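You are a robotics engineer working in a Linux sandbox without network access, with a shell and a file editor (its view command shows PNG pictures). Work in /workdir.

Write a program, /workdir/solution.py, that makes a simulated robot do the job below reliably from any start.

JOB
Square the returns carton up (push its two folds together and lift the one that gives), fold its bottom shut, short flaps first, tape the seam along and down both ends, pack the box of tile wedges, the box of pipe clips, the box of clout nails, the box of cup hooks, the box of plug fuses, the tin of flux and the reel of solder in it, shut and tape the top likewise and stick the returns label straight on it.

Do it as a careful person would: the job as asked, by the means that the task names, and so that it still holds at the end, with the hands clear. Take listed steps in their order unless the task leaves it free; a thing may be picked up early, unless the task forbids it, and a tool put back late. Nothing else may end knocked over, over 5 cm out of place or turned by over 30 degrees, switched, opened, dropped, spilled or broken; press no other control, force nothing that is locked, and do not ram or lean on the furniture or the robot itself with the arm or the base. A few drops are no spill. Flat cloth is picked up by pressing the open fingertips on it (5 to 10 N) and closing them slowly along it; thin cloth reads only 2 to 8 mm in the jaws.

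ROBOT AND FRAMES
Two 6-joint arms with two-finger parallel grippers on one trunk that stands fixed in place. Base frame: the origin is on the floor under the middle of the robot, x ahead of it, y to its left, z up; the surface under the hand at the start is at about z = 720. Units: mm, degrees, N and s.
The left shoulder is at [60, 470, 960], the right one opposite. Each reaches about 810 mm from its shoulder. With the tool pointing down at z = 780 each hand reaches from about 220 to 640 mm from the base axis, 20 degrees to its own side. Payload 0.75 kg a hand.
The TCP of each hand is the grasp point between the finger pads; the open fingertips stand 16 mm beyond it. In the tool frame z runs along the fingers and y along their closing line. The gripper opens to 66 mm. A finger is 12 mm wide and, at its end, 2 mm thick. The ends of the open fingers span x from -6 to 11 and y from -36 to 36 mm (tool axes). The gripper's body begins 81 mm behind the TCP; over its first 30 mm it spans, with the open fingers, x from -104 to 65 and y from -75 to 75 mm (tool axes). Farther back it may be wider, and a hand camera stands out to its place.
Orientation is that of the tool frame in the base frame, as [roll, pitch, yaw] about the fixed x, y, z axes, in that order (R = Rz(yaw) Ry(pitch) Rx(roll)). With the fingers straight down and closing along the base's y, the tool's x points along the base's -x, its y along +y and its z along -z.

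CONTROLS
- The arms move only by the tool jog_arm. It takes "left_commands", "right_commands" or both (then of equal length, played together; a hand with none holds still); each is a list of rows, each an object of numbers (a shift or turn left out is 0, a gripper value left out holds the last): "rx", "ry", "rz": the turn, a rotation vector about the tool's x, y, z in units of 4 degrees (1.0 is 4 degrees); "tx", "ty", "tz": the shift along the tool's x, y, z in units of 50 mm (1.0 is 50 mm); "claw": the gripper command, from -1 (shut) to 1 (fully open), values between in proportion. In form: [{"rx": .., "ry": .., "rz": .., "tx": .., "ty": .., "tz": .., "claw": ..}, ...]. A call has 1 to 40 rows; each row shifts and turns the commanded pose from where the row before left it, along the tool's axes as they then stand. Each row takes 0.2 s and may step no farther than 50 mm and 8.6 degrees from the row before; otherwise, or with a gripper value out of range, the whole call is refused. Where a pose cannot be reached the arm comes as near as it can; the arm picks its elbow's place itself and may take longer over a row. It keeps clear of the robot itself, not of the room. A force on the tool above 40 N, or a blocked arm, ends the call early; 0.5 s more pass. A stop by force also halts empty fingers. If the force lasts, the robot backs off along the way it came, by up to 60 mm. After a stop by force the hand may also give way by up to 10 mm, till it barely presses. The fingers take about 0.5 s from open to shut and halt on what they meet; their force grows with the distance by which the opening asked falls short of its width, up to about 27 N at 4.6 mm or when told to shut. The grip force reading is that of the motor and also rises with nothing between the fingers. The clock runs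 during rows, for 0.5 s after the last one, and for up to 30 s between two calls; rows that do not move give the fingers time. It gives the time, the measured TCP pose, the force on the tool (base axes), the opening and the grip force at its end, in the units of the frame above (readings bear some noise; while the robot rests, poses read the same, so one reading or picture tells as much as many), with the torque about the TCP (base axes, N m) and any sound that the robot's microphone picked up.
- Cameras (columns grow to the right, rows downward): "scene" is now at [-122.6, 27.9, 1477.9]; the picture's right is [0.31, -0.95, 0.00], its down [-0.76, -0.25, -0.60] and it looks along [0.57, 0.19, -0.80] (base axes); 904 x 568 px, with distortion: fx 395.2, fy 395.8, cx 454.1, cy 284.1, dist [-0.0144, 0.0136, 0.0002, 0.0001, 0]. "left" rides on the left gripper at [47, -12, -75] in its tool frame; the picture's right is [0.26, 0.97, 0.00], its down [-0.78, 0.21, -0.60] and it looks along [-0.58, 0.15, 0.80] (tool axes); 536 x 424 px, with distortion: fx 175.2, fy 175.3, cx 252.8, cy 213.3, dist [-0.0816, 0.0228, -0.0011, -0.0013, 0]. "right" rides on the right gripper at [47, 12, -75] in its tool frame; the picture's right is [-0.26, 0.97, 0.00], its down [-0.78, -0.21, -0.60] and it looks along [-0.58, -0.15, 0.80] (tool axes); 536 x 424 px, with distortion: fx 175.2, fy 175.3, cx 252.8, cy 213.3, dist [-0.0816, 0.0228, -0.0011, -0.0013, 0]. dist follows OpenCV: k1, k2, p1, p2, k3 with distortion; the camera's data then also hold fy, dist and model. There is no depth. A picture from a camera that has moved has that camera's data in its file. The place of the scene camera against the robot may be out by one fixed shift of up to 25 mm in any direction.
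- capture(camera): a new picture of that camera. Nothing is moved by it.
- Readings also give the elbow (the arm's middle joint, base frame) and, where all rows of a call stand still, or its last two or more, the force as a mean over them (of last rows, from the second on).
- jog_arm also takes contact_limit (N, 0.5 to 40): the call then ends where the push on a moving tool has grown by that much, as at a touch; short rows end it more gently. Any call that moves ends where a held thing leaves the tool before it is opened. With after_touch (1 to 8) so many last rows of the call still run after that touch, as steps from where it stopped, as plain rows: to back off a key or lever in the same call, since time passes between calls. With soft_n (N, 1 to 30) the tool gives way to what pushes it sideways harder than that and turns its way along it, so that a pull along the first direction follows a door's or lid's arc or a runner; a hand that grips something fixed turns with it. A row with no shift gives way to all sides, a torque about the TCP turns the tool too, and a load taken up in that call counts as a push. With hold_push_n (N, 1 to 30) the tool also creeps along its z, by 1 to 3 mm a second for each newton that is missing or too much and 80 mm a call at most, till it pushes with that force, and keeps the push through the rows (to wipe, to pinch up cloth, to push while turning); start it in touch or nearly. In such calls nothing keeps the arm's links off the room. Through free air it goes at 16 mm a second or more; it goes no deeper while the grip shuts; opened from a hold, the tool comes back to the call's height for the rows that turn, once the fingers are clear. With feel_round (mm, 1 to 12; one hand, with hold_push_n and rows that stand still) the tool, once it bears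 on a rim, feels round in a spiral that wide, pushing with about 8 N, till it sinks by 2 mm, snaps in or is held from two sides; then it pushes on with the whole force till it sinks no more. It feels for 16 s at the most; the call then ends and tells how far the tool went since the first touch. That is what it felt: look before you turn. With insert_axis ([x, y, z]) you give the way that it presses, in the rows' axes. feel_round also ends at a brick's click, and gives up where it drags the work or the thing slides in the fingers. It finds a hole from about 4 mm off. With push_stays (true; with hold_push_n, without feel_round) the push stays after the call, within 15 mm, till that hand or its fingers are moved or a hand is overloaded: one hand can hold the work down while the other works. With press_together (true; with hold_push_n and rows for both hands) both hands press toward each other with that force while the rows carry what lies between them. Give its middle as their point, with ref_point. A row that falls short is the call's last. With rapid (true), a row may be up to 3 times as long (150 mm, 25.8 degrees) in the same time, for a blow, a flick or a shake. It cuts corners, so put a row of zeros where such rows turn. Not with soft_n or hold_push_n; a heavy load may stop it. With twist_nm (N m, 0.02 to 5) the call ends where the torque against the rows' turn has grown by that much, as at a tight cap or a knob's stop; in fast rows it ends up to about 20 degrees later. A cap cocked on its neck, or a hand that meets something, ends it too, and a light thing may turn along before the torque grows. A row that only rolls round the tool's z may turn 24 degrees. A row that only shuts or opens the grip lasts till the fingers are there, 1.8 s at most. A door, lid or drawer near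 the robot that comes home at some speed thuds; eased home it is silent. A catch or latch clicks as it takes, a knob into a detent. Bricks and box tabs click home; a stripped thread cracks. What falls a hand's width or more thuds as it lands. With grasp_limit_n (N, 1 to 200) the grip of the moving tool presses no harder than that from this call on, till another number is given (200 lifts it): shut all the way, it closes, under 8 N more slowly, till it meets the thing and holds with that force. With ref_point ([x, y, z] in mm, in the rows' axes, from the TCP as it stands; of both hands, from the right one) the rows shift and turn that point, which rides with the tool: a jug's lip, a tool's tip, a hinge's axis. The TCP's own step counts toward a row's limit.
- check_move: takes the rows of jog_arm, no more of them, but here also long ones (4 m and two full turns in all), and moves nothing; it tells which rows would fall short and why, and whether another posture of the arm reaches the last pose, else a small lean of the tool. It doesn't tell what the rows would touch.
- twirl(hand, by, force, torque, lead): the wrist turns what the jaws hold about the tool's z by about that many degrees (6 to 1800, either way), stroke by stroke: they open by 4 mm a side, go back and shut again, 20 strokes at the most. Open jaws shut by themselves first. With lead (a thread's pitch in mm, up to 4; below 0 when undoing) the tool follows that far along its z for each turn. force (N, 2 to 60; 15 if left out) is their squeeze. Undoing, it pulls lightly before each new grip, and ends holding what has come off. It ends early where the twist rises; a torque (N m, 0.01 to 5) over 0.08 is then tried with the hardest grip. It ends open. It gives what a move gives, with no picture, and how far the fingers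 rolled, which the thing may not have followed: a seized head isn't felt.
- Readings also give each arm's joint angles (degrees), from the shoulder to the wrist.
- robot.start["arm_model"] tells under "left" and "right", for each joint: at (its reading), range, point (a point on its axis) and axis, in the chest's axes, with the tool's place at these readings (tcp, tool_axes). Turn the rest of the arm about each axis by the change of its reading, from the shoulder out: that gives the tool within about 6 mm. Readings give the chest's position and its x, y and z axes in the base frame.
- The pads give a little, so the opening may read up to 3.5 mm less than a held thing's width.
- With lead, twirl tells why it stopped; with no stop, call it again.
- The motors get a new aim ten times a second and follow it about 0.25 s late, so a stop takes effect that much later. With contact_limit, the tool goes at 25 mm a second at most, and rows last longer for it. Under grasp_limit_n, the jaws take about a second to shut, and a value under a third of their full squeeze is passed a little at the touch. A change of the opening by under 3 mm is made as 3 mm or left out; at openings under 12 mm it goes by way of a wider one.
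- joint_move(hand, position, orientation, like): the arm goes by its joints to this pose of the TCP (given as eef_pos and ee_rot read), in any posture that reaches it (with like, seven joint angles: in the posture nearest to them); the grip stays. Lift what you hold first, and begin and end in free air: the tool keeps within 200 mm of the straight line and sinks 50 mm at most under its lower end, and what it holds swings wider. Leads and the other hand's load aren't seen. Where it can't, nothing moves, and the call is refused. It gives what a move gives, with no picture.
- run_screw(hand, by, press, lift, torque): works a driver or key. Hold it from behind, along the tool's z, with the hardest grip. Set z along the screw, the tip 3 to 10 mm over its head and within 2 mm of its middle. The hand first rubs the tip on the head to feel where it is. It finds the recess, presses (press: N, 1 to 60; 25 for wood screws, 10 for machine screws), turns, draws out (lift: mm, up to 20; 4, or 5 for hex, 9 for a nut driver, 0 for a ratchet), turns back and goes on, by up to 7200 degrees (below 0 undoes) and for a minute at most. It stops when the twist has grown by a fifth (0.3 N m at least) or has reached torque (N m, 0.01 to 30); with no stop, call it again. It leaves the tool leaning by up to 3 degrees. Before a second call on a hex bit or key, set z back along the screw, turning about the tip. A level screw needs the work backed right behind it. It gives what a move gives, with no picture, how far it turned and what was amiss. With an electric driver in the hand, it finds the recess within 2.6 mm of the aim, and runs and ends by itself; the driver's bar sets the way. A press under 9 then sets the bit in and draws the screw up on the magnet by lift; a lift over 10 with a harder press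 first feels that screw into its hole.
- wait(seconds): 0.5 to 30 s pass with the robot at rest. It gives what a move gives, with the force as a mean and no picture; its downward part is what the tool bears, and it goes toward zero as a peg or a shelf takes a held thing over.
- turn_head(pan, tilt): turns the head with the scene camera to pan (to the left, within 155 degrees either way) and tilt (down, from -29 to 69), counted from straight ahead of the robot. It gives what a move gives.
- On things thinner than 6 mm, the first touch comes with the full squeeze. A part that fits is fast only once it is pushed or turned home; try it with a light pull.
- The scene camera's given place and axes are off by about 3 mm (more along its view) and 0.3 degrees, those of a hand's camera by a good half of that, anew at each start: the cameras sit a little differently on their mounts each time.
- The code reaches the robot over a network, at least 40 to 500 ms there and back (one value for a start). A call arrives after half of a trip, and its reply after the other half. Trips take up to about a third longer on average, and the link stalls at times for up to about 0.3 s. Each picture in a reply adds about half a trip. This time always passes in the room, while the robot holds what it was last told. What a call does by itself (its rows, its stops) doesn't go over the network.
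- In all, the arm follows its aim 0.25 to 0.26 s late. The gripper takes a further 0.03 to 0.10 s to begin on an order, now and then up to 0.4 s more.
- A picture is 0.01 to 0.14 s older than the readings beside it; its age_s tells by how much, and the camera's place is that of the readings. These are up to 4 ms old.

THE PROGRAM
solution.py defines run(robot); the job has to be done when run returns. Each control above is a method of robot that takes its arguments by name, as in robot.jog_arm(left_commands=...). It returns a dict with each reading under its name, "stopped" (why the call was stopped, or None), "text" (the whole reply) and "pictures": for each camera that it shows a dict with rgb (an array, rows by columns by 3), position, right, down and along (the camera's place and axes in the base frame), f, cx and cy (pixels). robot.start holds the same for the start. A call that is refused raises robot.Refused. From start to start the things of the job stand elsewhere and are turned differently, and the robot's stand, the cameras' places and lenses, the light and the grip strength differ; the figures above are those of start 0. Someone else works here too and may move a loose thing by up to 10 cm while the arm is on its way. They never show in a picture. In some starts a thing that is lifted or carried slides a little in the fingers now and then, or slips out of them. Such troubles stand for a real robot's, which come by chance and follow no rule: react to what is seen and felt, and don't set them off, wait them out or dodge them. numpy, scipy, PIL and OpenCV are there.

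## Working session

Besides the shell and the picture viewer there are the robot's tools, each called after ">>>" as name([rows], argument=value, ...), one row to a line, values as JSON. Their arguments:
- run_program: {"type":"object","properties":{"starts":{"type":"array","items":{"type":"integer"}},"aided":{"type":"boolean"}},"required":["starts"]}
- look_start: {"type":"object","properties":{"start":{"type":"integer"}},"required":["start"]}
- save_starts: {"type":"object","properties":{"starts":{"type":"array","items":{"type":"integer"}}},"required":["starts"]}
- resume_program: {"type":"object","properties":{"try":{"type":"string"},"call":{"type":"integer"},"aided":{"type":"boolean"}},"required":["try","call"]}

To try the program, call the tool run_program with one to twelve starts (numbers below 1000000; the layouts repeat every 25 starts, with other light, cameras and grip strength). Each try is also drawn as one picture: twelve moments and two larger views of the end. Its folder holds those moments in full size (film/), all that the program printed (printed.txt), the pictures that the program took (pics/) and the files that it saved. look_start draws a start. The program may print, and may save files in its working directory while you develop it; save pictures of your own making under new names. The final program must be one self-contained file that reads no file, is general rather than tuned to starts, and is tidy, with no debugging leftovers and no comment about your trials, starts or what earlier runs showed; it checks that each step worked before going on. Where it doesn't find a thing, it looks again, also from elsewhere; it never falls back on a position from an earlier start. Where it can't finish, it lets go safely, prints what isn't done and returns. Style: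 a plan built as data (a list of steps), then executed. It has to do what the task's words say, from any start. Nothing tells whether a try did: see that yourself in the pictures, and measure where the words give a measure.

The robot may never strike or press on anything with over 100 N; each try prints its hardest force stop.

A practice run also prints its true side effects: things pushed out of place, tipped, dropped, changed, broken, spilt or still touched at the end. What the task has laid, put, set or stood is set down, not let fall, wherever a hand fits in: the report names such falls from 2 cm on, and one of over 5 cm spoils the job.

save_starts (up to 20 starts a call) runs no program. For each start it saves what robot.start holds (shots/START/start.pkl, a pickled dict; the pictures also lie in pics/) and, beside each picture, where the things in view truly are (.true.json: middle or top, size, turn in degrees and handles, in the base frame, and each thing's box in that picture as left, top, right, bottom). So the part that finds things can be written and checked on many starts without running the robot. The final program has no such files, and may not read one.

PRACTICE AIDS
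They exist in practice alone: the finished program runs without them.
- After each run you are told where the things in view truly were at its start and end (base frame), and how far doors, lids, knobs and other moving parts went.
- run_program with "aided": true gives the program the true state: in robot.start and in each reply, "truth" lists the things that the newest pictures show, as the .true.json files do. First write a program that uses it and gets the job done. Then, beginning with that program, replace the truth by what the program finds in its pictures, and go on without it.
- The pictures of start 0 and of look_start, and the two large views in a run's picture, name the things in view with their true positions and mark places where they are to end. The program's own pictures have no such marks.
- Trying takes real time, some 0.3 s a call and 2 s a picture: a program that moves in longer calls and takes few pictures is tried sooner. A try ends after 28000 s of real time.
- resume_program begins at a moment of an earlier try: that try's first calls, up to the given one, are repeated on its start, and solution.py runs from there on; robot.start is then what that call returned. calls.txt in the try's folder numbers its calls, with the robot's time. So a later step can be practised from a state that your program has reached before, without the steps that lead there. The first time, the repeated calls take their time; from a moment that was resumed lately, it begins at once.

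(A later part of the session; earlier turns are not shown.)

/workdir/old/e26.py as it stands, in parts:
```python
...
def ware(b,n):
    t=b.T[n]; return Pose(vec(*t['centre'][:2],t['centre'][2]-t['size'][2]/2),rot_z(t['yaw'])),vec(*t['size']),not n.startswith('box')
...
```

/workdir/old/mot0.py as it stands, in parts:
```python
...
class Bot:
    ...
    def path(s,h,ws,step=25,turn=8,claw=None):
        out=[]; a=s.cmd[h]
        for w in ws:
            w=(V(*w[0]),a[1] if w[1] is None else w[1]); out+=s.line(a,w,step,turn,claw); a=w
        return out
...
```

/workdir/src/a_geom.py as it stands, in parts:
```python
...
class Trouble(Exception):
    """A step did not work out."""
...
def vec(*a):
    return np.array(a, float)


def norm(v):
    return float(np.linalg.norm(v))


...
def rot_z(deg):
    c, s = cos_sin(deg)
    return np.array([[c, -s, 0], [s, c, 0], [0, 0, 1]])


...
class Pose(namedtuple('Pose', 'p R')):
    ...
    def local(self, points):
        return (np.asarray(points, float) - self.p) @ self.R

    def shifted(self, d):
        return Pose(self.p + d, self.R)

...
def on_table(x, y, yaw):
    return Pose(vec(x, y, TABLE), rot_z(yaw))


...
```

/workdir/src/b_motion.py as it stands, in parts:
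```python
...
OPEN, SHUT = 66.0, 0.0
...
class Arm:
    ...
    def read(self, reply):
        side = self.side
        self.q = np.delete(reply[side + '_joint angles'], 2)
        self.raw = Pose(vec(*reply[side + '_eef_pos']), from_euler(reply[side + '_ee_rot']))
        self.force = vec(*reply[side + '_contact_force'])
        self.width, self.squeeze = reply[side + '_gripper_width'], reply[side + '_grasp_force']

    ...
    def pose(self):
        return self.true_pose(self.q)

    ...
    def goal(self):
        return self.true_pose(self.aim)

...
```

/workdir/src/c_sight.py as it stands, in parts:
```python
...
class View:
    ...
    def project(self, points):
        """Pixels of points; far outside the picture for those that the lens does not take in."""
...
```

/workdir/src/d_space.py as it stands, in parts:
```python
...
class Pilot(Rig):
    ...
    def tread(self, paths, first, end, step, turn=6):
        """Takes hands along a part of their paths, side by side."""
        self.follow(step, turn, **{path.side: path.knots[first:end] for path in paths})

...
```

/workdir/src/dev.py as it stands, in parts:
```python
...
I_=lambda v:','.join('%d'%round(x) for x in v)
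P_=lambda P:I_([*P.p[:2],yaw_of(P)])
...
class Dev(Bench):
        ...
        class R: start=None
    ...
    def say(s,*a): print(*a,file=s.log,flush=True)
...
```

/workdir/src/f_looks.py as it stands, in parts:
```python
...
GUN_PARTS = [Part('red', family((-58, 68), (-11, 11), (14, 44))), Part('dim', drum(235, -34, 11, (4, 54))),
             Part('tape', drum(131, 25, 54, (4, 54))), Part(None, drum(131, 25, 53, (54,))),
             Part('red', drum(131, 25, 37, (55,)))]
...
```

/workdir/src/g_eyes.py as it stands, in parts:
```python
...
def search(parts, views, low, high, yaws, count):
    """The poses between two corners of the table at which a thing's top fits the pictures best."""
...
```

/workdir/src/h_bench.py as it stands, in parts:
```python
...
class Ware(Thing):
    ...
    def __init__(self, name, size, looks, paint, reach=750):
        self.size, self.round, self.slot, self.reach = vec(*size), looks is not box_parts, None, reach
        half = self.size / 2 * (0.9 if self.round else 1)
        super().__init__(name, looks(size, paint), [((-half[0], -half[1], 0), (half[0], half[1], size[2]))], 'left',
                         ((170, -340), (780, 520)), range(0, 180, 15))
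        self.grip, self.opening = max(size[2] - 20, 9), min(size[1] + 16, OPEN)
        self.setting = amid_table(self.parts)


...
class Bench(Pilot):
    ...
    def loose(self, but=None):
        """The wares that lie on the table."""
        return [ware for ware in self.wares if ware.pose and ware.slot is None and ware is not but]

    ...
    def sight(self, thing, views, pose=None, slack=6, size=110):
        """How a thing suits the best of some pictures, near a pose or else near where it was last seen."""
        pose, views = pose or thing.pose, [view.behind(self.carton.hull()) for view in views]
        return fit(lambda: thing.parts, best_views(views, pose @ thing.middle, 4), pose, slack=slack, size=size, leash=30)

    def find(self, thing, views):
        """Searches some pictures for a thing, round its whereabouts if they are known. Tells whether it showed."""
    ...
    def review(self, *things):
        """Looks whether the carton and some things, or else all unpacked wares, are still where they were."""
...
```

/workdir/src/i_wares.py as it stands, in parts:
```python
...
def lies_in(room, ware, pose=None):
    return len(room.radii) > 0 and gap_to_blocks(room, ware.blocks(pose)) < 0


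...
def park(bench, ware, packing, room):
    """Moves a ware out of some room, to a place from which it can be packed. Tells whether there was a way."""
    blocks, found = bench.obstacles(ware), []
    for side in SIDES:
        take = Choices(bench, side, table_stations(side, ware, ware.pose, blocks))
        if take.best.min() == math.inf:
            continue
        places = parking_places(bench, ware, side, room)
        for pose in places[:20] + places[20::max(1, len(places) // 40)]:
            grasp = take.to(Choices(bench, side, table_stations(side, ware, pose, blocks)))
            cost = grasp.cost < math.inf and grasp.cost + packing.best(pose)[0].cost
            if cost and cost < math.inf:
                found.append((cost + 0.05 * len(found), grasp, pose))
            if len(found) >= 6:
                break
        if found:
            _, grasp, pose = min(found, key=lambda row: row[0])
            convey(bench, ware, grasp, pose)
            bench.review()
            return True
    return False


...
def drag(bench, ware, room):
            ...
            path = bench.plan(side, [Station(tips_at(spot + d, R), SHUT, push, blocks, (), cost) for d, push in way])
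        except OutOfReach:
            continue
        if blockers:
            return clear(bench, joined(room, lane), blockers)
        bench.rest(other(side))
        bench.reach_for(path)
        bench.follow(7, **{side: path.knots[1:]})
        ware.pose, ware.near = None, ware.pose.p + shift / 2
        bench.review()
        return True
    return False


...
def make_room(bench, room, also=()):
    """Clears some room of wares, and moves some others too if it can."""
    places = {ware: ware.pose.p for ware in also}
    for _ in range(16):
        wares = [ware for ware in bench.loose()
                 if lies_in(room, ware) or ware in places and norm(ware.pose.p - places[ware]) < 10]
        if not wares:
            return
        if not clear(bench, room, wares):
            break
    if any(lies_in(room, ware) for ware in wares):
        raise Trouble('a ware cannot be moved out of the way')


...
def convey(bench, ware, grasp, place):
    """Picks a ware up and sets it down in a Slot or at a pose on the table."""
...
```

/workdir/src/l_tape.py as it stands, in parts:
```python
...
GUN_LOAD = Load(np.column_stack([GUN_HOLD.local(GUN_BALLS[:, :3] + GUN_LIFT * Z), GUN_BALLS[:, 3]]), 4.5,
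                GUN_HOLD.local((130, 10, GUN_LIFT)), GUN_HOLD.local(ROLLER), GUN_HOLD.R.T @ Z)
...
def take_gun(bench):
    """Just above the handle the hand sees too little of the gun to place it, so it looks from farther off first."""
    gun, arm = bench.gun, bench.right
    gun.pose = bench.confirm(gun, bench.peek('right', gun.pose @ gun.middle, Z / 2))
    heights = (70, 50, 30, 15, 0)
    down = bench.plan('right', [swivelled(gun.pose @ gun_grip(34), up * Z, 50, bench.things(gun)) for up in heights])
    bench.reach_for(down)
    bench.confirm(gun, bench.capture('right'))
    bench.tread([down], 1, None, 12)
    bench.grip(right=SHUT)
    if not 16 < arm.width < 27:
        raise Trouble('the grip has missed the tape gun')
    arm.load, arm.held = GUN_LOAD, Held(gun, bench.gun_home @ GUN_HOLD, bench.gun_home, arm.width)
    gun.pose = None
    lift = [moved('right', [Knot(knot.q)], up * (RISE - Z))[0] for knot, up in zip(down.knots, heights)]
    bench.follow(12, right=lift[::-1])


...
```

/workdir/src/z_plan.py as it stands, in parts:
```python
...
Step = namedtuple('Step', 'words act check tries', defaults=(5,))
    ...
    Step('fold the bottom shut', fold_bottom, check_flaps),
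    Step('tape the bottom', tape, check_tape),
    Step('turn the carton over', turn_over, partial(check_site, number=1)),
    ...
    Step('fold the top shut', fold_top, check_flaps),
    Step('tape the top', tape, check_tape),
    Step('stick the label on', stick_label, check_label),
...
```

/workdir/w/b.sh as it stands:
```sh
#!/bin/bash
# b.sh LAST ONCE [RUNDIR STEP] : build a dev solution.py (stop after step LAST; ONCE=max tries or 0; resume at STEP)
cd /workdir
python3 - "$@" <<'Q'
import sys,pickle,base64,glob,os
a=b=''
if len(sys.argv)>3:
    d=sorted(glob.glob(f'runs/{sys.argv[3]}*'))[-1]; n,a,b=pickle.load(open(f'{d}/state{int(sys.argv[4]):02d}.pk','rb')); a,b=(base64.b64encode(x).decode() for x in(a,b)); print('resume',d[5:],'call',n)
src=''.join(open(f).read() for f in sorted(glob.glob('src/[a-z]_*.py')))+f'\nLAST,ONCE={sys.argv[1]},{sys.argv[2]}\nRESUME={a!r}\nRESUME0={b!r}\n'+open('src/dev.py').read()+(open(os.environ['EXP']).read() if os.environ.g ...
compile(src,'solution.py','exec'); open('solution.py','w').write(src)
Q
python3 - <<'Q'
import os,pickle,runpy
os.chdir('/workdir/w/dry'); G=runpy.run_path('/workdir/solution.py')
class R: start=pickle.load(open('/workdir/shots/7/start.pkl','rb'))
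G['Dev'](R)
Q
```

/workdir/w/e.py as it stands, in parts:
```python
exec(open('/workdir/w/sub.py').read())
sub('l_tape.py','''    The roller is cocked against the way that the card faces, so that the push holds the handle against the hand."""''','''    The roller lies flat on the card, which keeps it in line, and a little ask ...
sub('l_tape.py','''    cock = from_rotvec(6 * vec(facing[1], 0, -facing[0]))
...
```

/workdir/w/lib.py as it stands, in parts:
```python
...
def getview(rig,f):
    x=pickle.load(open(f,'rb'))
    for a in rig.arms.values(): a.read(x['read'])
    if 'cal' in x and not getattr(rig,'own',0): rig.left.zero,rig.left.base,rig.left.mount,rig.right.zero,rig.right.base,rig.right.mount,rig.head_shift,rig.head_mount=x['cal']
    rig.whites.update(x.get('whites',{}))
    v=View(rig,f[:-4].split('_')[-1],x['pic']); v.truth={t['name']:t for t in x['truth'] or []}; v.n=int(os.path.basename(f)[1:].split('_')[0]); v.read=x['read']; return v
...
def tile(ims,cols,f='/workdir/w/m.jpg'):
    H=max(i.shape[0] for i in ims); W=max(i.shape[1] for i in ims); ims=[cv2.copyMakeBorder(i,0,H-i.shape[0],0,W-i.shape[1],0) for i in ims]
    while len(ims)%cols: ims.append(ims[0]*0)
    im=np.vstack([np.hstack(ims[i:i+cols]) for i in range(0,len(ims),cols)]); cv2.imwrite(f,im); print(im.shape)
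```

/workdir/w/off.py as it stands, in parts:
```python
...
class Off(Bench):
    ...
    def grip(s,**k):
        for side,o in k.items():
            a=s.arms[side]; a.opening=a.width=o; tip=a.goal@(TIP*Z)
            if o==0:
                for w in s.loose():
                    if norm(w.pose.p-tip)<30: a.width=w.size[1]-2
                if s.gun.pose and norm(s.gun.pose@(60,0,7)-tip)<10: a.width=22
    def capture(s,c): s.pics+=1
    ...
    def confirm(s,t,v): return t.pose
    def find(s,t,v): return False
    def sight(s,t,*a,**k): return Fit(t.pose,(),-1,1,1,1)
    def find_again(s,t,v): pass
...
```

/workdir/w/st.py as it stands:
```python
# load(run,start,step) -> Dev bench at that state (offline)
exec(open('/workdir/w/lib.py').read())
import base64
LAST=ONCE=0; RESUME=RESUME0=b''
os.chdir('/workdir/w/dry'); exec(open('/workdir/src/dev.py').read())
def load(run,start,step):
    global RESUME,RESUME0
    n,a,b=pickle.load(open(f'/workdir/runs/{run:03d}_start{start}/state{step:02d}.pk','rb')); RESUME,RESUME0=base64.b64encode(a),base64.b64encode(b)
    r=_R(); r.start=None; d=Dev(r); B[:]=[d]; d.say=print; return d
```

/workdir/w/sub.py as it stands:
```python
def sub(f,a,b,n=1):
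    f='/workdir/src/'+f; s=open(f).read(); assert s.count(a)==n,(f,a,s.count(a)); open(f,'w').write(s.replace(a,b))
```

```bash
cd /workdir; python3 - <<'Q'
import glob,re
A=[];Bq=[]
for f in sorted(glob.glob('runs/09[7-9]*/log.txt')+glob.glob('runs/10*/log.txt')):
    L=[l for l in open(f) if 'hand sees tape gun' in l or 'take_gun R' in l or '== ' in l or '!!' in l]
    k=0
    for l in L:
        if 'hand sees' in l:
            m=re.search(r'q(\S+) (\S+) -> (\S+) err (\S+)',l)
            if m: (A if k==0 else Bq).append((float(m.group(1)),m.group(2),m.group(3),m.group(4),f[5:8]+':'+f.split('start')[1][:3]))
            k+=1
        else: k=0
print(len(A),len(Bq))
print('first',sorted(A)[:8]); 
import numpy as np
e=np.array([list(map(int,a[3].split(','))) for a in A]); print(e.mean(0),e.std(0),np.abs(e).max(0))
print('second',*sorted(Bq)[:14],sep='\n')
d=np.array([np.subtract(list(map(int,a[2].split(','))),list(map(int,a[1].split(',')))) for a in Bq]); print(np.percentile(np.hypot(d[:,0],d[:,1]),[50,75,90,95,99]))
Q
cat src/g_eyes.py | sed -n 60,196p
```

```text
113 113
first [(0.39, '387,-396,6', '387,-396,7', '5,2,2', '097:143'), (0.39, '387,-396,6', '391,-396,6', '6,3,1', '097:143'), (0.42, '377,-568,1', '377,-569,1', '-9,-2,0', '097:140'), (0.43, '383,-563,-6', '382,-564,-5', '-9,-1,1', '097:140'), (0.45, '375,-568,1', '377,-568,1', '-9,-1,0', '098:140'), (0.45, '475,-505,2', '468,-508,4', '-2,-4,2', '104:142'), (0.46, '395,-389,1', '392,-392,3', '4,2,2', '104:143'), (0.46, '461,-507,3', '454,-506,3', '-2,-2,0', '104:142')]
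[-2.10619469 -0.94690265  1.0619469 ] [5.51484374 3.00983846 0.81232961] [13  7  5]
second
(-0.24, '412,-317,-19', '529,-172,9', '121,149,29', '104:143')
(0.15, '412,-318,-19', '427,-322,-19', '19,-1,1', '104:143')
(0.39, '392,-392,3', '408,-390,2', '20,4,1', '104:143')
(0.39, '403,-395,7', '412,-392,6', '13,5,1', '104:143')
(0.4, '387,-396,7', '405,-393,5', '23,5,0', '097:143')
(0.42, '386,-394,6', '403,-391,6', '21,7,1', '101:143')
(0.42, '387,-396,6', '408,-392,5', '26,6,0', '104:143')
(0.44, '391,-396,6', '404,-394,7', '19,5,2', '097:143')
(0.46, '385,-557,-4', '394,-556,-3', '11,-2,1', '098:138')
(0.48, '379,-349,-17', '391,-353,-18', '6,-10,-1', '104:146')
(0.49, '367,-352,-12', '377,-354,-12', '4,-7,0', '101:146')
(0.49, '389,-395,6', '406,-393,6', '20,6,1', '101:143')
(0.49, '396,-552,-5', '400,-552,-3', '8,-2,2', '097:138')
(0.5, '413,-317,-19', '329,-255,25', '-79,66,45', '104:143')
[ 9.48683298 13.60147051 17.04640514 17.56870845 94.44000428]
        shade = (self.light - np.clip(self.light, paint.darkest, paint.lightest)) / 0.2
        return np.exp(-off ** 2 - shade ** 2)

    def evidence(self, name):
        """From 1 where the paint shows to -1 where something else does; 0 where nothing can be told."""
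        if name is None:
            return 0 * self.seen
        if name in PAINTS:
            return self.seen * (2 * self.likeness(name) - 1)
        middle, span = SHADES[name]
        shade = (self.light - middle) / span
        if name in ('dark', 'sooty'):
            shade = np.minimum(shade, 3.5 - 10 * np.hypot(self.red, self.blue))
        return self.seen * np.clip(shade, -1, 1)


class Patch:
    """A picture redrawn as seen straight toward a spot, to hold drawings of a thing against."""

    def __init__(self, view, centre, radius, size):
        self.pose = Pose(view.pose.p, frame(centre - view.pose.p, x=view.pose.R[:, 0] + 0.01))
        depth = norm(centre - view.pose.p)
        span = min(radius / depth, 1.4)
        ticks = np.linspace(-span, span, size)[:, None] * depth
        self.samples = Samples(view, grid(centre, ticks * self.pose.R[:, 0], ticks * self.pose.R[:, 1])).unshaded(size)
        self.size, self.scale = size, (size - 1) / 2 / span
        self.names, self.maps = [None], self.samples.evidence(None).reshape(1, -1)

    def draw(self, parts, pose):
        canvas, eye = np.zeros((self.size, self.size), np.uint8), pose.local(self.pose.p)
        local = (self.pose.inverse() @ pose) @ np.concatenate([part.points for part in parts])
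        pixels = (16 * (self.scale * local[:, :2] / np.maximum(local[:, 2:], 10) + (self.size - 1) / 2)).astype(np.int32)
        for paint, points, facing in parts:
            outline, pixels = pixels[:len(points)], pixels[len(points):]
            if paint not in self.names:
                self.names.append(paint)
                self.maps = np.vstack([self.maps, self.samples.evidence(paint).ravel()])
            if facing is None or (eye - points[0]) @ facing > 0:
                cv2.fillConvexPoly(canvas, cv2.convexHull(outline), self.names.index(paint), shift=4)
        return canvas.ravel()

    def judge(self, parts, pose):
        """The evidence for a drawing, and how many of its pixels are in view, paint by paint."""
        canvas = self.draw(parts, pose)
        inside = np.flatnonzero(canvas)
        paints = canvas[inside]
        return np.array([np.bincount(paints, weights, len(self.names))[1:]
                         for weights in (self.maps[paints, inside], self.samples.seen.ravel()[inside], None)])


Fit = namedtuple('Fit', 'pose shape quality merit seen weight')


def patches_for(parts, views, pose, slack, size):
    """Patches that take in a thing, and the thing's radius."""
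    points = pose @ np.concatenate([part.points for part in parts])
    centre = (points.min(0) + points.max(0)) / 2
    radius = np.linalg.norm(points - centre, axis=1).max()
    return [Patch(view, centre, 1.1 * radius + 2 * slack, size) for view in views], radius


def verdict(patches, parts, pose, shape=()):
    """How well a drawing suits some patches: its quality goes by the worst paint and its merit by all of them.

    A paint that hardly shows counts for little, and the quality allows for those that show in patches only."""
    evidence, seen, total = np.array([patch.judge(parts, pose) for patch in patches]).swapaxes(0, 1)
    doubt = 0.04 * seen.sum() + 1
    marks = (evidence.sum(0) + doubt / 2) / (seen.sum(0) + doubt)
    return Fit(pose, tuple(shape), (marks + 0.45 * np.isin(patches[0].names[1:], PATCHY)).min(), marks.mean() + marks.min(),
               (seen.sum(1) / (total.sum(1) + 1)).max(), evidence.sum(1) @ [patch.scale ** -2 for patch in patches])


def fit(parts_of, views, pose, shape=(), slack=12, size=150, leash=math.inf):
    """The pose in a given one's level, and the shape numbers, at which a thing's drawing suits the pictures best."""
    patches, radius = patches_for(parts_of(*shape), views, pose, slack, size)

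    def misfit(x):
        evidence = sum(patch.judge(parts_of(*x[3:]), pose @ slid(*x[:3]))[0].sum() for patch in patches)
        return 1000 * max(norm(x[:2]) - leash, 0) - evidence

    x = vec(0, 0, 0, *shape)
    for step in (slack, slack / 3):
        simplex = x + step * np.vstack([0 * x, np.diag([1, 1, 60 / radius] + [0.5] * len(shape))])
        x = optimize.minimize(misfit, x, method='Nelder-Mead', options={'initial_simplex': simplex, 'xatol': 0.25, 'fatol': 1e9}).x
    return verdict(patches, parts_of(*x[3:]), pose @ slid(*x[:3]), x[3:])


def top_view(parts):
    """Spots of a thing as seen from above, and of the table round it: paint, x, y and height."""
    tops = [(part, cv2.convexHull(part.points[:, :2].astype(np.float32))) for part in parts
            if part.facing is None or part.facing[2] > 0]
    points = np.concatenate([part.points for part in parts])[:, :2]
    low, high = points.min(0), points.max(0)
    pitch = math.sqrt(np.prod(high - low) / 70)
    spots = []
    for x, y in itertools.product(*(np.linspace(a - 1.5 * pitch, b + 1.5 * pitch, round((b - a) / pitch) + 4)
                                    for a, b in zip(low, high))):
        depths = [cv2.pointPolygonTest(hull, (x, y), True) for _, hull in tops]
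        over = [part for (part, _), depth in zip(tops, depths) if depth >= 0]
        if over and over[-1].paint:
            spots.append((over[-1].paint, x, y, over[-1].points[:, 2].max()))
        elif not over and -2 * pitch < max(depths) < -0.9 * pitch:
            spots.append(('table', x, y, 0))
    return spots


def search(parts, views, low, high, yaws, count):
    """The poses between two corners of the table at which a thing's top fits the pictures best."""
    spots, cell = top_view(parts), 4
    border = math.ceil(max(math.hypot(x, y) for _, x, y, _ in spots) / cell)
    rows, columns = (math.ceil((b - a) / cell) for a, b in zip(low, high))
    plane = grid(vec(*low, TABLE), cell * np.arange(-border, columns + border)[:, None] * Y,
                 cell * np.arange(-border, rows + border)[:, None] * X)
    maps = {}
    for height in {spot[3] for spot in spots}:
        samples = [Samples(view, plane + height * Z).unshaded(36) for view in views]
        for paint in {spot[0] for spot in spots if spot[3] == height}:
            mean = sum(s.evidence(paint) for s in samples) / (0.5 + sum(s.seen for s in samples))
            maps[paint, height] = cv2.blur(mean, (2, 2)) * (0.25 if paint == 'table' else 1)
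    scores = np.zeros((len(yaws), rows, columns), np.float32)
    for score, yaw in zip(scores, yaws):
        for paint, x, y, height in spots:
            i, j = border + np.round(rot_z(yaw)[:2, :2] @ (x, y) / cell).astype(int)
            score += maps[paint, height][i:i + rows, j:j + columns]
    best = scores.max(0)
    peaks = sorted(np.argwhere(best == ndimage.maximum_filter(best, 9)).tolist(), key=lambda at: -best[at[0], at[1]])
    return [on_table(low[0] + cell * i, low[1] + cell * j, yaws[scores[:, i, j].argmax()]) for i, j in peaks[:count]]


def best_views(views, point, count):
    """The pictures that show a point most closely."""
    def detail(view):
        around = point + family((-25, 25), (-25, 25), (0,))
        steep = -unit(point - view.pose.p)[2]
        return Samples(view, around).seen.mean() ** 2 * steep * view.matrix[0, 0] / norm(point - view.pose.p)

    return sorted(views, key=detail)[-count:]
```

```bash
cd /workdir; ls runs/104_start143/c1[5-9]*_right.pkl runs/104_start143/c20*_right.pkl | tr '\n' ' '; cat > w/t85.py <<'Q'
exec(open('/workdir/w/st.py').read())
b=load(104,143,6); b.say=lambda *a:None; ims=[]
for n,p in ((150,(387,-396,6)),(174,(412,-317,-19)),(189,(413,-317,-19)),(203,(412,-318,-19))):
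    import glob
    f=[g for g in (f'/workdir/runs/104_start143/c{k:03d}_right.pkl' for k in (n,n-1,n+1)) if os.path.exists(g)][0]
    v=getview(b,f); b.gun.pose=on_table(*p); s=b.sight(b.gun,[v],size=150); print(f[-14:],P_(s.pose),s.quality,s.merit,s.seen)
    im=v.rgb[:,:,::-1].copy()
    for P,col in((b.gun.pose,(0,255,0)),(s.pose,(255,0,255))):
        for part in GUN_PARTS:
            px=v.project(P@part.points); cv2.polylines(im,[cv2.convexHull(np.nan_to_num(px).astype(np.int32))],True,col,1)
    ims.append(im)
tile(ims,2)
Q
python3 w/t85.py
```

```text
runs/104_start143/c150_right.pkl runs/104_start143/c165_right.pkl runs/104_start143/c170_right.pkl runs/104_start143/c173_right.pkl runs/104_start143/c180_right.pkl runs/104_start143/c185_right.pkl runs/104_start143/c188_right.pkl runs/104_start143/c195_right.pkl runs/104_start143/c200_right.pkl runs/104_start143/c203_right.pkl c150_right.pkl 403,-393,6 0.35509422197404844 0.9242161049272695 0.5251122907309106
c173_right.pkl 422,-319,-19 0.08085970441936279 0.5487386455507715 0.5336916081025217
c188_right.pkl 420,-319,-19 0.10575738208766249 0.5860692065747478 0.5194647201946472
c203_right.pkl 422,-320,-19 0.09125294280146423 0.5693349955954939 0.5156576200417536
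(848, 1072, 3)
```

View /workdir/w/m.jpg

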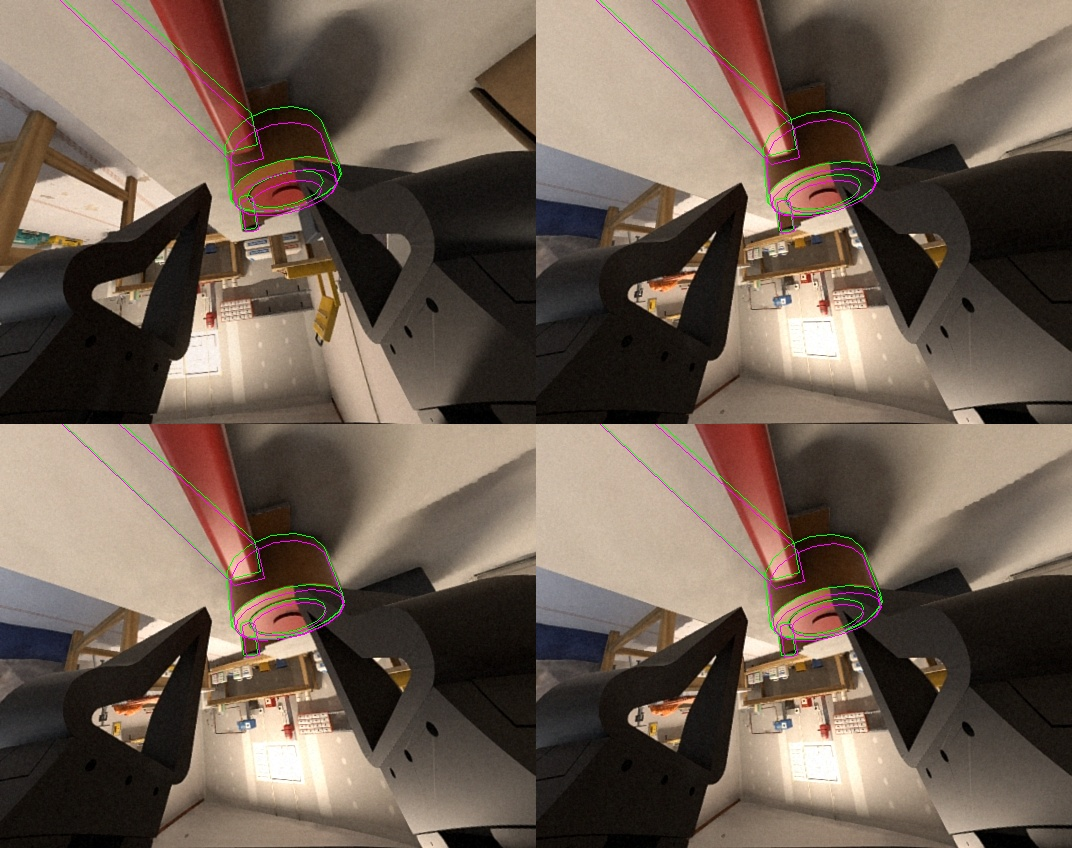

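```bash
cd /workdir; cat > w/t86.py <<'Q'
exec(open('/workdir/w/st.py').read())
import glob,re
out=[]; moved_=[]; rng=np.random.default_rng(0)
for f in sorted(glob.glob('/workdir/runs/10[145]*/log.txt')):
    d=os.path.dirname(f); run=int(d.split('/')[-1][:3]); st=int(d.split('start')[1])
    if not os.path.exists(d+'/state06.pk'): continue
    b=load(run,st,6); b.say=lambda *a:None
    for m in list(re.finditer(r'grip R[^\n]*w5[01]\n +\[(\d+)r\]\n(?: +find[^\n]*\n)? +hand sees tape gun q\S+ (\S+)',open(f).read()))[:3]:
        v=getview(b,f'{d}/c{int(m.group(1)):03d}_right.pkl'); P=on_table(*map(float,m.group(2).split(',')))
        def chk(P):
            b.gun.pose=P; s=b.sight(b.gun,[v],size=150); a,c,_=P.local(s.pose@(60,0,0))-(60,0,0); return s.merit,a,c,s.quality
        out.append(chk(P)); a=rng.uniform(0,360); r=rng.uniform(35,100); moved_.append((r,a,*chk(P.shifted(r*rot_z(a)[:,0]))))
out=np.array(out); print(len(out),np.percentile(out,[0,5,50,95,100],axis=0).round(2))
m=np.array(moved_); ok=(m[:,2]>0.2)&(np.abs(m[:,3])<28)&(np.abs(m[:,4])<10); print(len(m),m[ok].round(2))
Q
python3 w/t86.py
```

```text
53 [[ 0.55  2.87 -1.69  0.08]
 [ 0.97  7.16 -1.28  0.4 ]
 [ 1.24 10.84  0.37  0.58]
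 [ 1.33 18.54  1.78  0.63]
 [ 1.35 20.88  2.77  0.66]]
53 [[ 36.07  14.75   1.23 -21.65  -7.89   0.58]
 [ 50.1  172.8    0.33  27.47  -9.26  -0.1 ]]
```

```bash
cd /workdir; cat > w/ed.py <<'Q'
exec(open('/workdir/w/sub.py').read())
sub('l_tape.py','''    bench.confirm(gun, bench.capture('right'))
    bench.tread([down], 1, None, 12)
    bench.grip(right=SHUT)
''','''    seen = bench.sight(gun, [bench.capture('right')], size=150)
    along, across, _ = gun.pose.local(seen.pose @ (60 * X)) - 60 * X
    if seen.merit < 0.3 or abs(along) > 28 or abs(across) > 9:
        raise Trouble('the tape gun is not where it was')
    bench.tread([down], 1, None, 12)
    if arm.pose.p[2] < arm.goal.p[2] + 14:
        bench.grip(right=SHUT)
''')
sub('z_plan.py',"Step('tape the bottom', tape, check_tape)","Step('tape the bottom', tape, check_tape, 9)")
sub('z_plan.py',"Step('tape the top', tape, check_tape)","Step('tape the top', tape, check_tape, 9)")
Q
python3 w/ed.py; sed -i 's/def sight(s,t,\*a,\*\*k): return Fit(t.pose,(),-1,1,1,1)/def sight(s,t,*a,**k): return Fit(t.pose,(),-1,1,1,1)/' w/off.py; cat src/k_flaps.py
```

```text
# ---------------------------------------------------------------- folding flaps

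# A crease springs back by two fifths, so a short flap is tucked far in to stay out of the long flaps' way.
TUCKED, HELD, SPRUNG = 140, 105, 53


def flap_stations(carton, flap, way, blocks, along=0, later=()):
    """Shut fingers on a flap, for each fold, reach from the crease, gap and force of a way. They end clear of later blocks.

    Fingers that push an upright flap overhang it and bear on its edge. That presses the light carton down."""
    hinge = carton.hinge(flap)
    leans, tilts, rolls = family(range(-20, 61, 10), range(-60, 61, 10), range(0, 360, 90)).T
    R = hinge.R @ np.array([rot_x(tilt) @ rot_y(lean) @ DOWN @ rot_z(roll) for lean, tilt, roll in zip(leans, tilts, rolls)])
    stations, centring = [], 50 * (flap in LONG) * np.sin(np.radians(tilts))[:, None] * hinge.R[:, 1]
    for fold, reach, gap, force in way:
        axes, board = carton.flap(flap, fold), [carton.flap_block(flap, fold)]
        avoid = [*carton.blocks(but=[flap]), *blocks, *(board if gap > 20 else ()), *(later if fold == way[-1][0] else ())]
        aside = way[-1][0] == 0 or flap in LONG and fold == 90
        steepest = 10 * (fold > 20) if flap == RIGHT else -10
        barred = leans > steepest if force and fold < 40 else (leans < (40 if flap == LEFT else 30)) & aside
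        stations.append(Station(tips_at(axes @ (4 + gap, along, reach) + centring, R), SHUT, -force * axes.R[:, 0], avoid, board,
                                np.where(barred, np.inf, np.abs(tilts) / 100 + np.minimum(rolls, 1) * (way[-1][0] == TUCKED))))
    return stations


def folding(flap, last):
    """The way of fingers that fold a flap. Where the flap comes to lie on something, they end pressing the carton down."""
    reaches, forces = {90: ((55, 55), (3, 8, 9, 18)), HELD: ((60, 30), (2, 4.5, 7, 15)), TUCKED: ((64, 45), (2, 4.5, 5, 5.5))}[last]
    folds = [*range(0, 90, 15), *(np.linspace(90, last, 4) if flap in SHORT else (82, 90))]
    way = [(fold, np.interp(fold, (55, 100), reaches), 12 * (fold == 0), np.interp(fold, (0, 15, 82, last), forces)) for fold in folds]
    return [(0, reaches[0], gap, 0) for gap in (55, 35)] + way


def check_folded(bench, side, flap, fold):
    """Feels whether a hand has got its flap as far as it should."""
    out, _, up = bench.carton.hinge(flap).local(bench.arms[side].pose @ (TIP * Z))
    if not -16 < math.degrees(math.atan2(4 - out, up)) % 360 - fold < (12 if flap in LONG else 25):
        raise Trouble('a flap does not go down')


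def check_unmoved(bench, view):
    """Fingers that went their way have folded the flaps, unless the carton has gone with them."""
    before = bench.carton.pose
    bench.follow_carton(view)
    if norm(bench.carton.pose.p - before.p) > 30:
        raise Trouble('the carton has slid away from the fingers')


def fold_short_flaps(bench, last, along=0, later=()):
    """Tucks the near flap in and folds the far one, and holds them till their creases have set. Returns the hands' paths.

    Hands that sink between the long flaps sway a little, to slip off an edge that they may have met."""
    carton = bench.carton
    paths = with_room(bench, lambda blocks: bench.plan_both(
        flap_stations(carton, NEAR, folding(NEAR, TUCKED), blocks),
        flap_stations(carton, FAR, folding(FAR, last), blocks, along, later), turn=15))
    bench.reach_for(*paths)
    bench.tread(paths, 1, -2, 6)
    bench.follow(6, **{path.side: [moved(path.side, path.knots[-3:-2], sway * carton.pose.R[:, 1])[0] for sway in (11, -11, 0)]
                       for path in paths[:1 + (last == TUCKED)]})
    bench.tread(paths, -2, None, 6)
    check_folded(bench, 'left', NEAR, TUCKED)
    check_folded(bench, 'right', FAR, last)
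    bench.call('wait', seconds=26)
    return paths


def sweep(carton, flap):
    return [carton.flap_block(flap, fold) for fold in range(15, 91, 15)]


def fold_long_flap(bench, side, flap, places, later=()):
    """Folds a long flap at the first of some places along it where the hand has room. Returns the hand's path."""
    for along in places:
        with suppress(OutOfReach):
            path = bench.plan(side, flap_stations(bench.carton, flap, folding(flap, 90), bench.things(), along, later), turn=15)
            break
    else:
        raise OutOfReach(f'the {side} hand cannot get at its long flap')
    bench.reach_for(path)
    bench.tread([path], 1, None, 6)
    check_folded(bench, side, flap, 90)
    return path


def fold_long_flaps(bench, places, way_out):
    """The left hand folds its flap and holds the carton by it. The right one then takes a way out and folds the other."""
    carton = bench.carton
    carton.folds.update(dict.fromkeys(SHORT, 90))
    left = fold_long_flap(bench, 'left', LEFT, places, sweep(carton, RIGHT))
    carton.folds[LEFT] = 90
    check_unmoved(bench, bench.capture('scene'))
    carton.folds[LEFT] = SPRUNG
    bench.follow(10, right=way_out)
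    right = fold_long_flap(bench, 'right', RIGHT, (0, 25))
    carton.folds[RIGHT] = SPRUNG
    bench.call('wait', seconds=25)
    for path in (right, left):
        bench.retreat(path)
        bench.rest(path.side)
    check_unmoved(bench, bench.look())


def sight_flaps(bench):
    """Notes which of the long flaps have kept a fold."""
    carton, view = bench.carton, bench.look()
    fits = [bench.sight_carton(view, shape=shape) for shape in family((0, SPRUNG), (0, SPRUNG))]
    seen = max(fits, key=lambda f: (max(f.shape) < 75, f.weight))
    carton.pose = seen.pose
    carton.folds.update({flap: SPRUNG * (fold > 25) for flap, fold in zip(LONG, seen.shape)})


def fold_bottom(bench):
    """The empty carton needs a finger behind it while the first long flap is pushed."""
    carton = bench.carton
    if carton.folds[NEAR]:
        sight_flaps(bench)
    keep_site(bench, 0)
    if not carton.folds[NEAR]:
        bench.retreat(*fold_short_flaps(bench, TUCKED))
        carton.folds.update(dict.fromkeys(SHORT, 90))
        check_unmoved(bench, bench.look())
    backing = bench.plan('right', flap_stations(carton, RIGHT, [(0, 30, gap, 0) for gap in (45, 22, -1)], bench.things()))
    bench.reach_for(backing)
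    bench.tread([backing], 1, None, 6)
    fold_long_flaps(bench, (0,), backing.knots[::-1])


def hold_far_flap(bench):
    """Folds the top's short flaps, and pins the carton by the far one where the fingertips stick. Returns their way out."""
    carton, along = bench.carton, -35
    if carton.folds[NEAR]:
        far = bench.plan('right', flap_stations(carton, FAR, folding(FAR, HELD), bench.things(), along, sweep(carton, LEFT)), turn=15)
        bench.reach_for(far)
        bench.tread([far], 1, None, 6)
        check_folded(bench, 'right', FAR, HELD)
    else:
        near, far = fold_short_flaps(bench, HELD, along, sweep(carton, LEFT))
        bench.retreat(near)
    bench.follow(6, right=[Knot(bench.right.q, None, -18 * Z)])
    way_out = slack(far.knots[-1:])
    for shift in ((0, 0, 35), (-5, 10, 25), (-5, 10, 30), (0, 10, 30)):
        way_out += moved('right', way_out[-1:], carton.pose.R @ shift)
    return way_out


def fold_top(bench):
    """Over the wares only the near short flap can be tucked in; the far one is held down till a long flap covers it.

    That flap is pushed close to the hold, or the carton would swing round it."""
    carton = bench.carton
    if carton.folds[NEAR]:
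        sight_flaps(bench)
    keep_site(bench, 2)
    way_out = [] if carton.folds[LEFT] or carton.folds[RIGHT] else hold_far_flap(bench)
    fold_long_flaps(bench, (-45, -30, -15, 0), way_out)


def check_flaps(bench):
    sight_flaps(bench)
    if not all(bench.carton.folds.values()):
        raise Trouble('a long flap has not kept its fold')


# ---------------------------------------------------------------- moving the carton between both hands

def squeezing_paths(bench, blocks, height, start, way, force):
    """Open fingertips press on both long walls and take the axes between them from a start along a way."""
    hull = bench.carton.hull()
    moments = [(start, 35, 0), (start, 10, 0), *((axes, 0, force) for axes in (start, *way)), (way[-1], 10, 0), (way[-1], 35, 0)]
    slopes, rolls = family(range(-50, 51, 10), (0, 180)).T

    def stations(s):
        R = np.array([rot_x(s * slope) @ frame(-s * Y, y=X) @ rot_z(roll) for slope, roll in zip(slopes, rolls)])
        return [Station(axes @ tips_at((0, s * (HALF_WIDTH + 2 + gap), 0), R), OPEN, -s * push * axes.R[:, 1], blocks + [TOP],
                        [Block(axes.ahead(hull.half[2] - height), hull.half)], np.abs(slopes) / 60)
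                for axes, gap, push in moments]

    return bench.plan_both(stations(-1), stations(1), turn=26 if len(way) > 4 else None)


def turn_over(bench):
    carton, site, height = bench.carton, work_sites(bench)[1], 105

    def paths_for(blocks):
        start, end = carton.pose.shifted(height * Z), site.shifted((carton.top - height) * Z)
        plans = []
        for sense in (1, -1):
            way = [start.shifted(up * Z) for up in (40, 80)]
            way += [carton.pose.toward(site, angle / 180) @ Pose(215 * Z, rot_y(sense * angle)) for angle in range(0, 181, 15)]
            way += [end @ Pose(up * Z, rot_y(180)) for up in (90, 50, 15, -2)]
            with suppress(OutOfReach):
                plans.append(squeezing_paths(bench, blocks, height, start, way, 12))
        if not plans:
            raise OutOfReach('the hands cannot turn the carton over')
        return min(plans, key=lambda paths: sum(path.cost for path in paths))

    if carton.top == UPRIGHT:
        return keep_site(bench, 1)
    bench.review()
    make_room(bench, ground(Carton(site, UPRIGHT).body(), 15))
    paths = with_room(bench, paths_for)
    bench.reach_for(*paths)
    bench.tread(paths, 1, None, 10, 4)
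    bench.carton = Carton(site, UPRIGHT)
    bench.reserved = joined(ground(bench.carton.body(), 35), *(ground(box, 45) for box in bench.gun.blocks()))


def draw(bench, goal):
    """Draws the open carton along its seam, with the fingertips inside its far wall."""
    start = bench.carton.pose
    leans, tilts, rolls = family(range(25, 51, 5), range(-24, 25, 8), (0, 180)).T
    R = np.array([rot_x(tilt) @ rot_y(lean) @ PLUMB @ rot_z(roll) for lean, tilt, roll in zip(leans, tilts, rolls)])
    way = [(-85, 215, 0), (-85, 150, 0), (-98, 86, 0), (-114, 86, 6)]
    stations = []
    for pose, (x, z, force) in zip([start] * 4 + [goal] * 4, way + way[::-1]):
        there = Carton(pose, UPRIGHT)
        avoid = [there.flap_block(flap) for flap in (NEAR, *LONG)] if force else there.blocks()
        stations.append(Station(pose @ tips_at((x, 0, z), R), 40, -force * pose.R[:, 0], avoid + bench.things(), there.blocks(),
                                np.abs(tilts) / 30))
    side = min(SIDES, key=lambda side: bench.rate(side, stations).min())
    path = bench.plan(side, stations)
    bench.reach_for(path)
    bench.tread([path], 1, None, 8)
    bench.carton.pose = goal
    bench.follow_carton(bench.look())


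def slide(bench, site):
    """Slides the carton between both hands. Bottom up and empty, a firm squeeze would skew it; full, it slips lengthwise."""
    carton = bench.carton
    height, force = (75, 14) if carton.top == UPRIGHT else (120, 4)
    make_room(bench, joined(*(ground(Carton(carton.pose.toward(site, f), UPRIGHT).body(), 5) for f in (0.5, 1))))
    along = carton.pose.local(site.p)[0]
    if along < -20 and carton.top == UPRIGHT and not any(carton.folds.values()):
        with suppress(OutOfReach):
            draw(bench, carton.pose @ slid(along, 0, 0))
    start, end = carton.pose.shifted(height * Z), site.shifted(height * Z)
    paths = with_room(bench, lambda blocks: squeezing_paths(bench, blocks, height, start, [start.toward(end, 0.5), end], force))
    bench.reach_for(*paths)
    bench.tread(paths, 1, None, 8, 4)
    carton.pose = site


def off_site(bench, number, leeway):
    site, pose = work_sites(bench)[number], bench.carton.pose
    return norm(site.p - pose.p) > leeway or site.angle_to(pose) > leeway / 3


def keep_site(bench, number, *things):
    """Looks at the table, and slides the carton to one of its sites unless it stands there."""
    bench.review(*things)
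    if off_site(bench, number, 27):
        slide(bench, work_sites(bench)[number])
        bench.review(*things)


def check_site(bench, number):
    bench.review()
    if off_site(bench, number, 45):
        raise Trouble('the carton does not stand where it should')
```

```bash
cd /workdir; export OMP_NUM_THREADS=1 OPENBLAS_NUM_THREADS=1; timeout 570 python3 w/off.py "range(25)" 3 2>&1 | sed 's/!6:5.[0-9] //; s/!17:[0-9.]* //; s/p[0-6][lr][0-3]\.[0-9] //g' | cut -c1-170 | sort -n; cat > x/e65.py <<'Q'
exec_='''
'''
def probe(b,tag):
    arm=b.right; c=b.carton; L=lambda p:I_(c.pose.local(p)-c.top*Z)
    b.say('   PROBE',tag,'model',L(arm.pose@GUN_LOAD.point),'goal',L(arm.goal@GUN_LOAD.point),'F',I_(c.pose.R.T@arm.force),'w%.1f'%arm.width)
_rd,_bear=roll_down,bear
def bear(b,k,ax):
    probe(b,'before'); r=_bear(b,k,ax); return r
def roll_down(b,k):
    _rd(b,k); probe(b,'down')
Q
EXP=x/e65.py w/b.sh 20 0
```

```text
0 T4l3.4 K(31,0,-11) drawr1.1 L-38  | 862s 69pics cpu17
1 T5l1.9 D2 K(0,73,0) p0l4.3 p1l4.3 drawr1.1 L-38  | 858s 69pics cpu19
2 T4l1.8 K(1,15,12) !3:3.1 p1l4.4 drawr1.1 L-38  | 845s 68pics cpu14
3 T0l2.2 T1l1.9 T5l3.5 K(13,44,-10) !3:2.6 drawr1.1 L-38  | 883s 72pics cpu21
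4 T2l2.0 T0l1.8 T1l2.9 T4l5.5 T4l5.4 T4l5.4 T4l5.4 T4l5.4 T4l5.4 T4l5.4 T4l5.4 T4l5.4 T4l5.4 T4l5.4 T4l5.4 T4l5.4 K(-14,17,-3) drawr1.1 L-38  | 1106s 98pics cpu30
5 T1l2.2 T4l2.6 !3:2.7 D0 drawr1.1 L-38  | 855s 71pics cpu18
6 T5l1.6 K(12,-1,-7) p0l4.6 drawr1.1 L-38  | 833s 68pics cpu16
7 T1l2.1 T4r3.4 !3:2.7 p3l4.1 drawr1.1 L-38  | 845s 70pics cpu19
8 T5l2.4 T6r2.5 !3:2.8 drawr1.1 L-38  | 840s 70pics cpu18
9 K(-1,-2,5) p1l4.2 drawr1.1 L-38  | 824s 66pics cpu13
10 T1l2.0 T6r2.2 T4l3.2 drawr1.1 L-38  | 860s 72pics cpu21
11 p1l4.1 drawr1.1 L-38  | 806s 66pics cpu14
12 T1l2.2 T3l2.0 D4 drawl1.3 L-38  | 844s 71pics cpu13
13 T0l1.7 !3:3.4 drawr1.1 L-38  | 832s 68pics cpu16
14 T2l1.8 T1l3.4 T6l3.3 K(17,1,-1) drawr1.1 L-38  | 868s 72pics cpu22
15 T1l2.2 T4l2.7 K(1,2,-3) !3:2.9 drawr1.3 L-38  | 867s 70pics cpu18
16 T0l1.9 D4 !3:3.4 !6:6.4 drawl1.2 L-38  | 826s 69pics cpu12
17 T2l1.9 drawr1.2 L-38  | 816s 68pics cpu14
18 T5l3.6 !3:3.2 drawl1.3 L-38  | 815s 68pics cpu12
19 T3l2.1 T4l2.3 D1 K(73,77,-17) T1l5.2 drawr1.1 L-38  | 906s 73pics cpu21
20 K(16,1,0) drawr1.1 L-38  | 821s 66pics cpu15
21 T6l1.7 K(30,47,-9) drawr1.1 L-38  | 834s 68pics cpu14
22 T1l2.2 p0l4.4 drawr1.1 L-38  | 814s 68pics cpu13
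23 T2l1.6 K(-1,47,0) p1l4.1 drawr1.1 L-38  | 832s 68pics cpu17
24 T2l2.1 T0l3.9 T1l7.3 K(-31,75,12) p1l6.0 p4l4.2 drawr1.1 L-38  | 897s 72pics cpu21
```

```bash
cd /workdir; cat > w/ed.py <<'Q'
exec(open('/workdir/w/sub.py').read())
sub('i_wares.py','''    """Clears some room of wares, and moves some others too if it can."""
    places = {ware: ware.pose.p for ware in also}
    for _ in range(16):
        wares = [ware for ware in bench.loose()
                 if lies_in(room, ware) or ware in places and norm(ware.pose.p - places[ware]) < 10]
''','''    """Clears some room of wares, and moves some others once too if it can."""
    for _ in range(16):
        wares = [ware for ware in bench.loose() if lies_in(room, ware) or ware in also and not ware.shifted]
''')
sub('i_wares.py','''            convey(bench, ware, grasp, pose)
            bench.review()''','''            convey(bench, ware, grasp, pose)
            ware.shifted = True
            bench.review()''')
sub('i_wares.py','''        ware.pose, ware.near = None, ware.pose.p + shift / 2''','''        ware.pose, ware.near, ware.shifted = None, ware.pose.p + shift / 2, True''')
sub('h_bench.py','''        self.size, self.round, self.slot, self.reach = vec(*size), looks is not box_parts, None, reach
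''','''        self.size, self.round, self.reach = vec(*size), looks is not box_parts, reach
        self.slot, self.shifted = None, False
''')
Q
python3 w/ed.py; export OMP_NUM_THREADS=1 OPENBLAS_NUM_THREADS=1; timeout 570 python3 w/off.py "(4,19)" 3 2>&1 | cut -c1-200; EXP=x/e65.py w/b.sh 20 0
```

```text
4 T2l2.0 T0l1.8 T1l2.9 T4l5.5 K(-14,17,-3) !6:5.6 p0l2.5 p1l3.2 p2l1.9 p3l2.5 p4l3.9 p5l2.0 p6l2.3 drawr1.1 L-38 !17:5.7  | 897s 74pics cpu17
19 T3l2.1 T4l2.3 D1 K(73,77,-17) !6:5.6 p0l2.7 T1l5.2 p1l3.0 p2l2.6 p3l2.4 p4l2.9 p5l2.0 p6l3.1 drawr1.1 L-38 !17:5.5  | 906s 73pics cpu18
```

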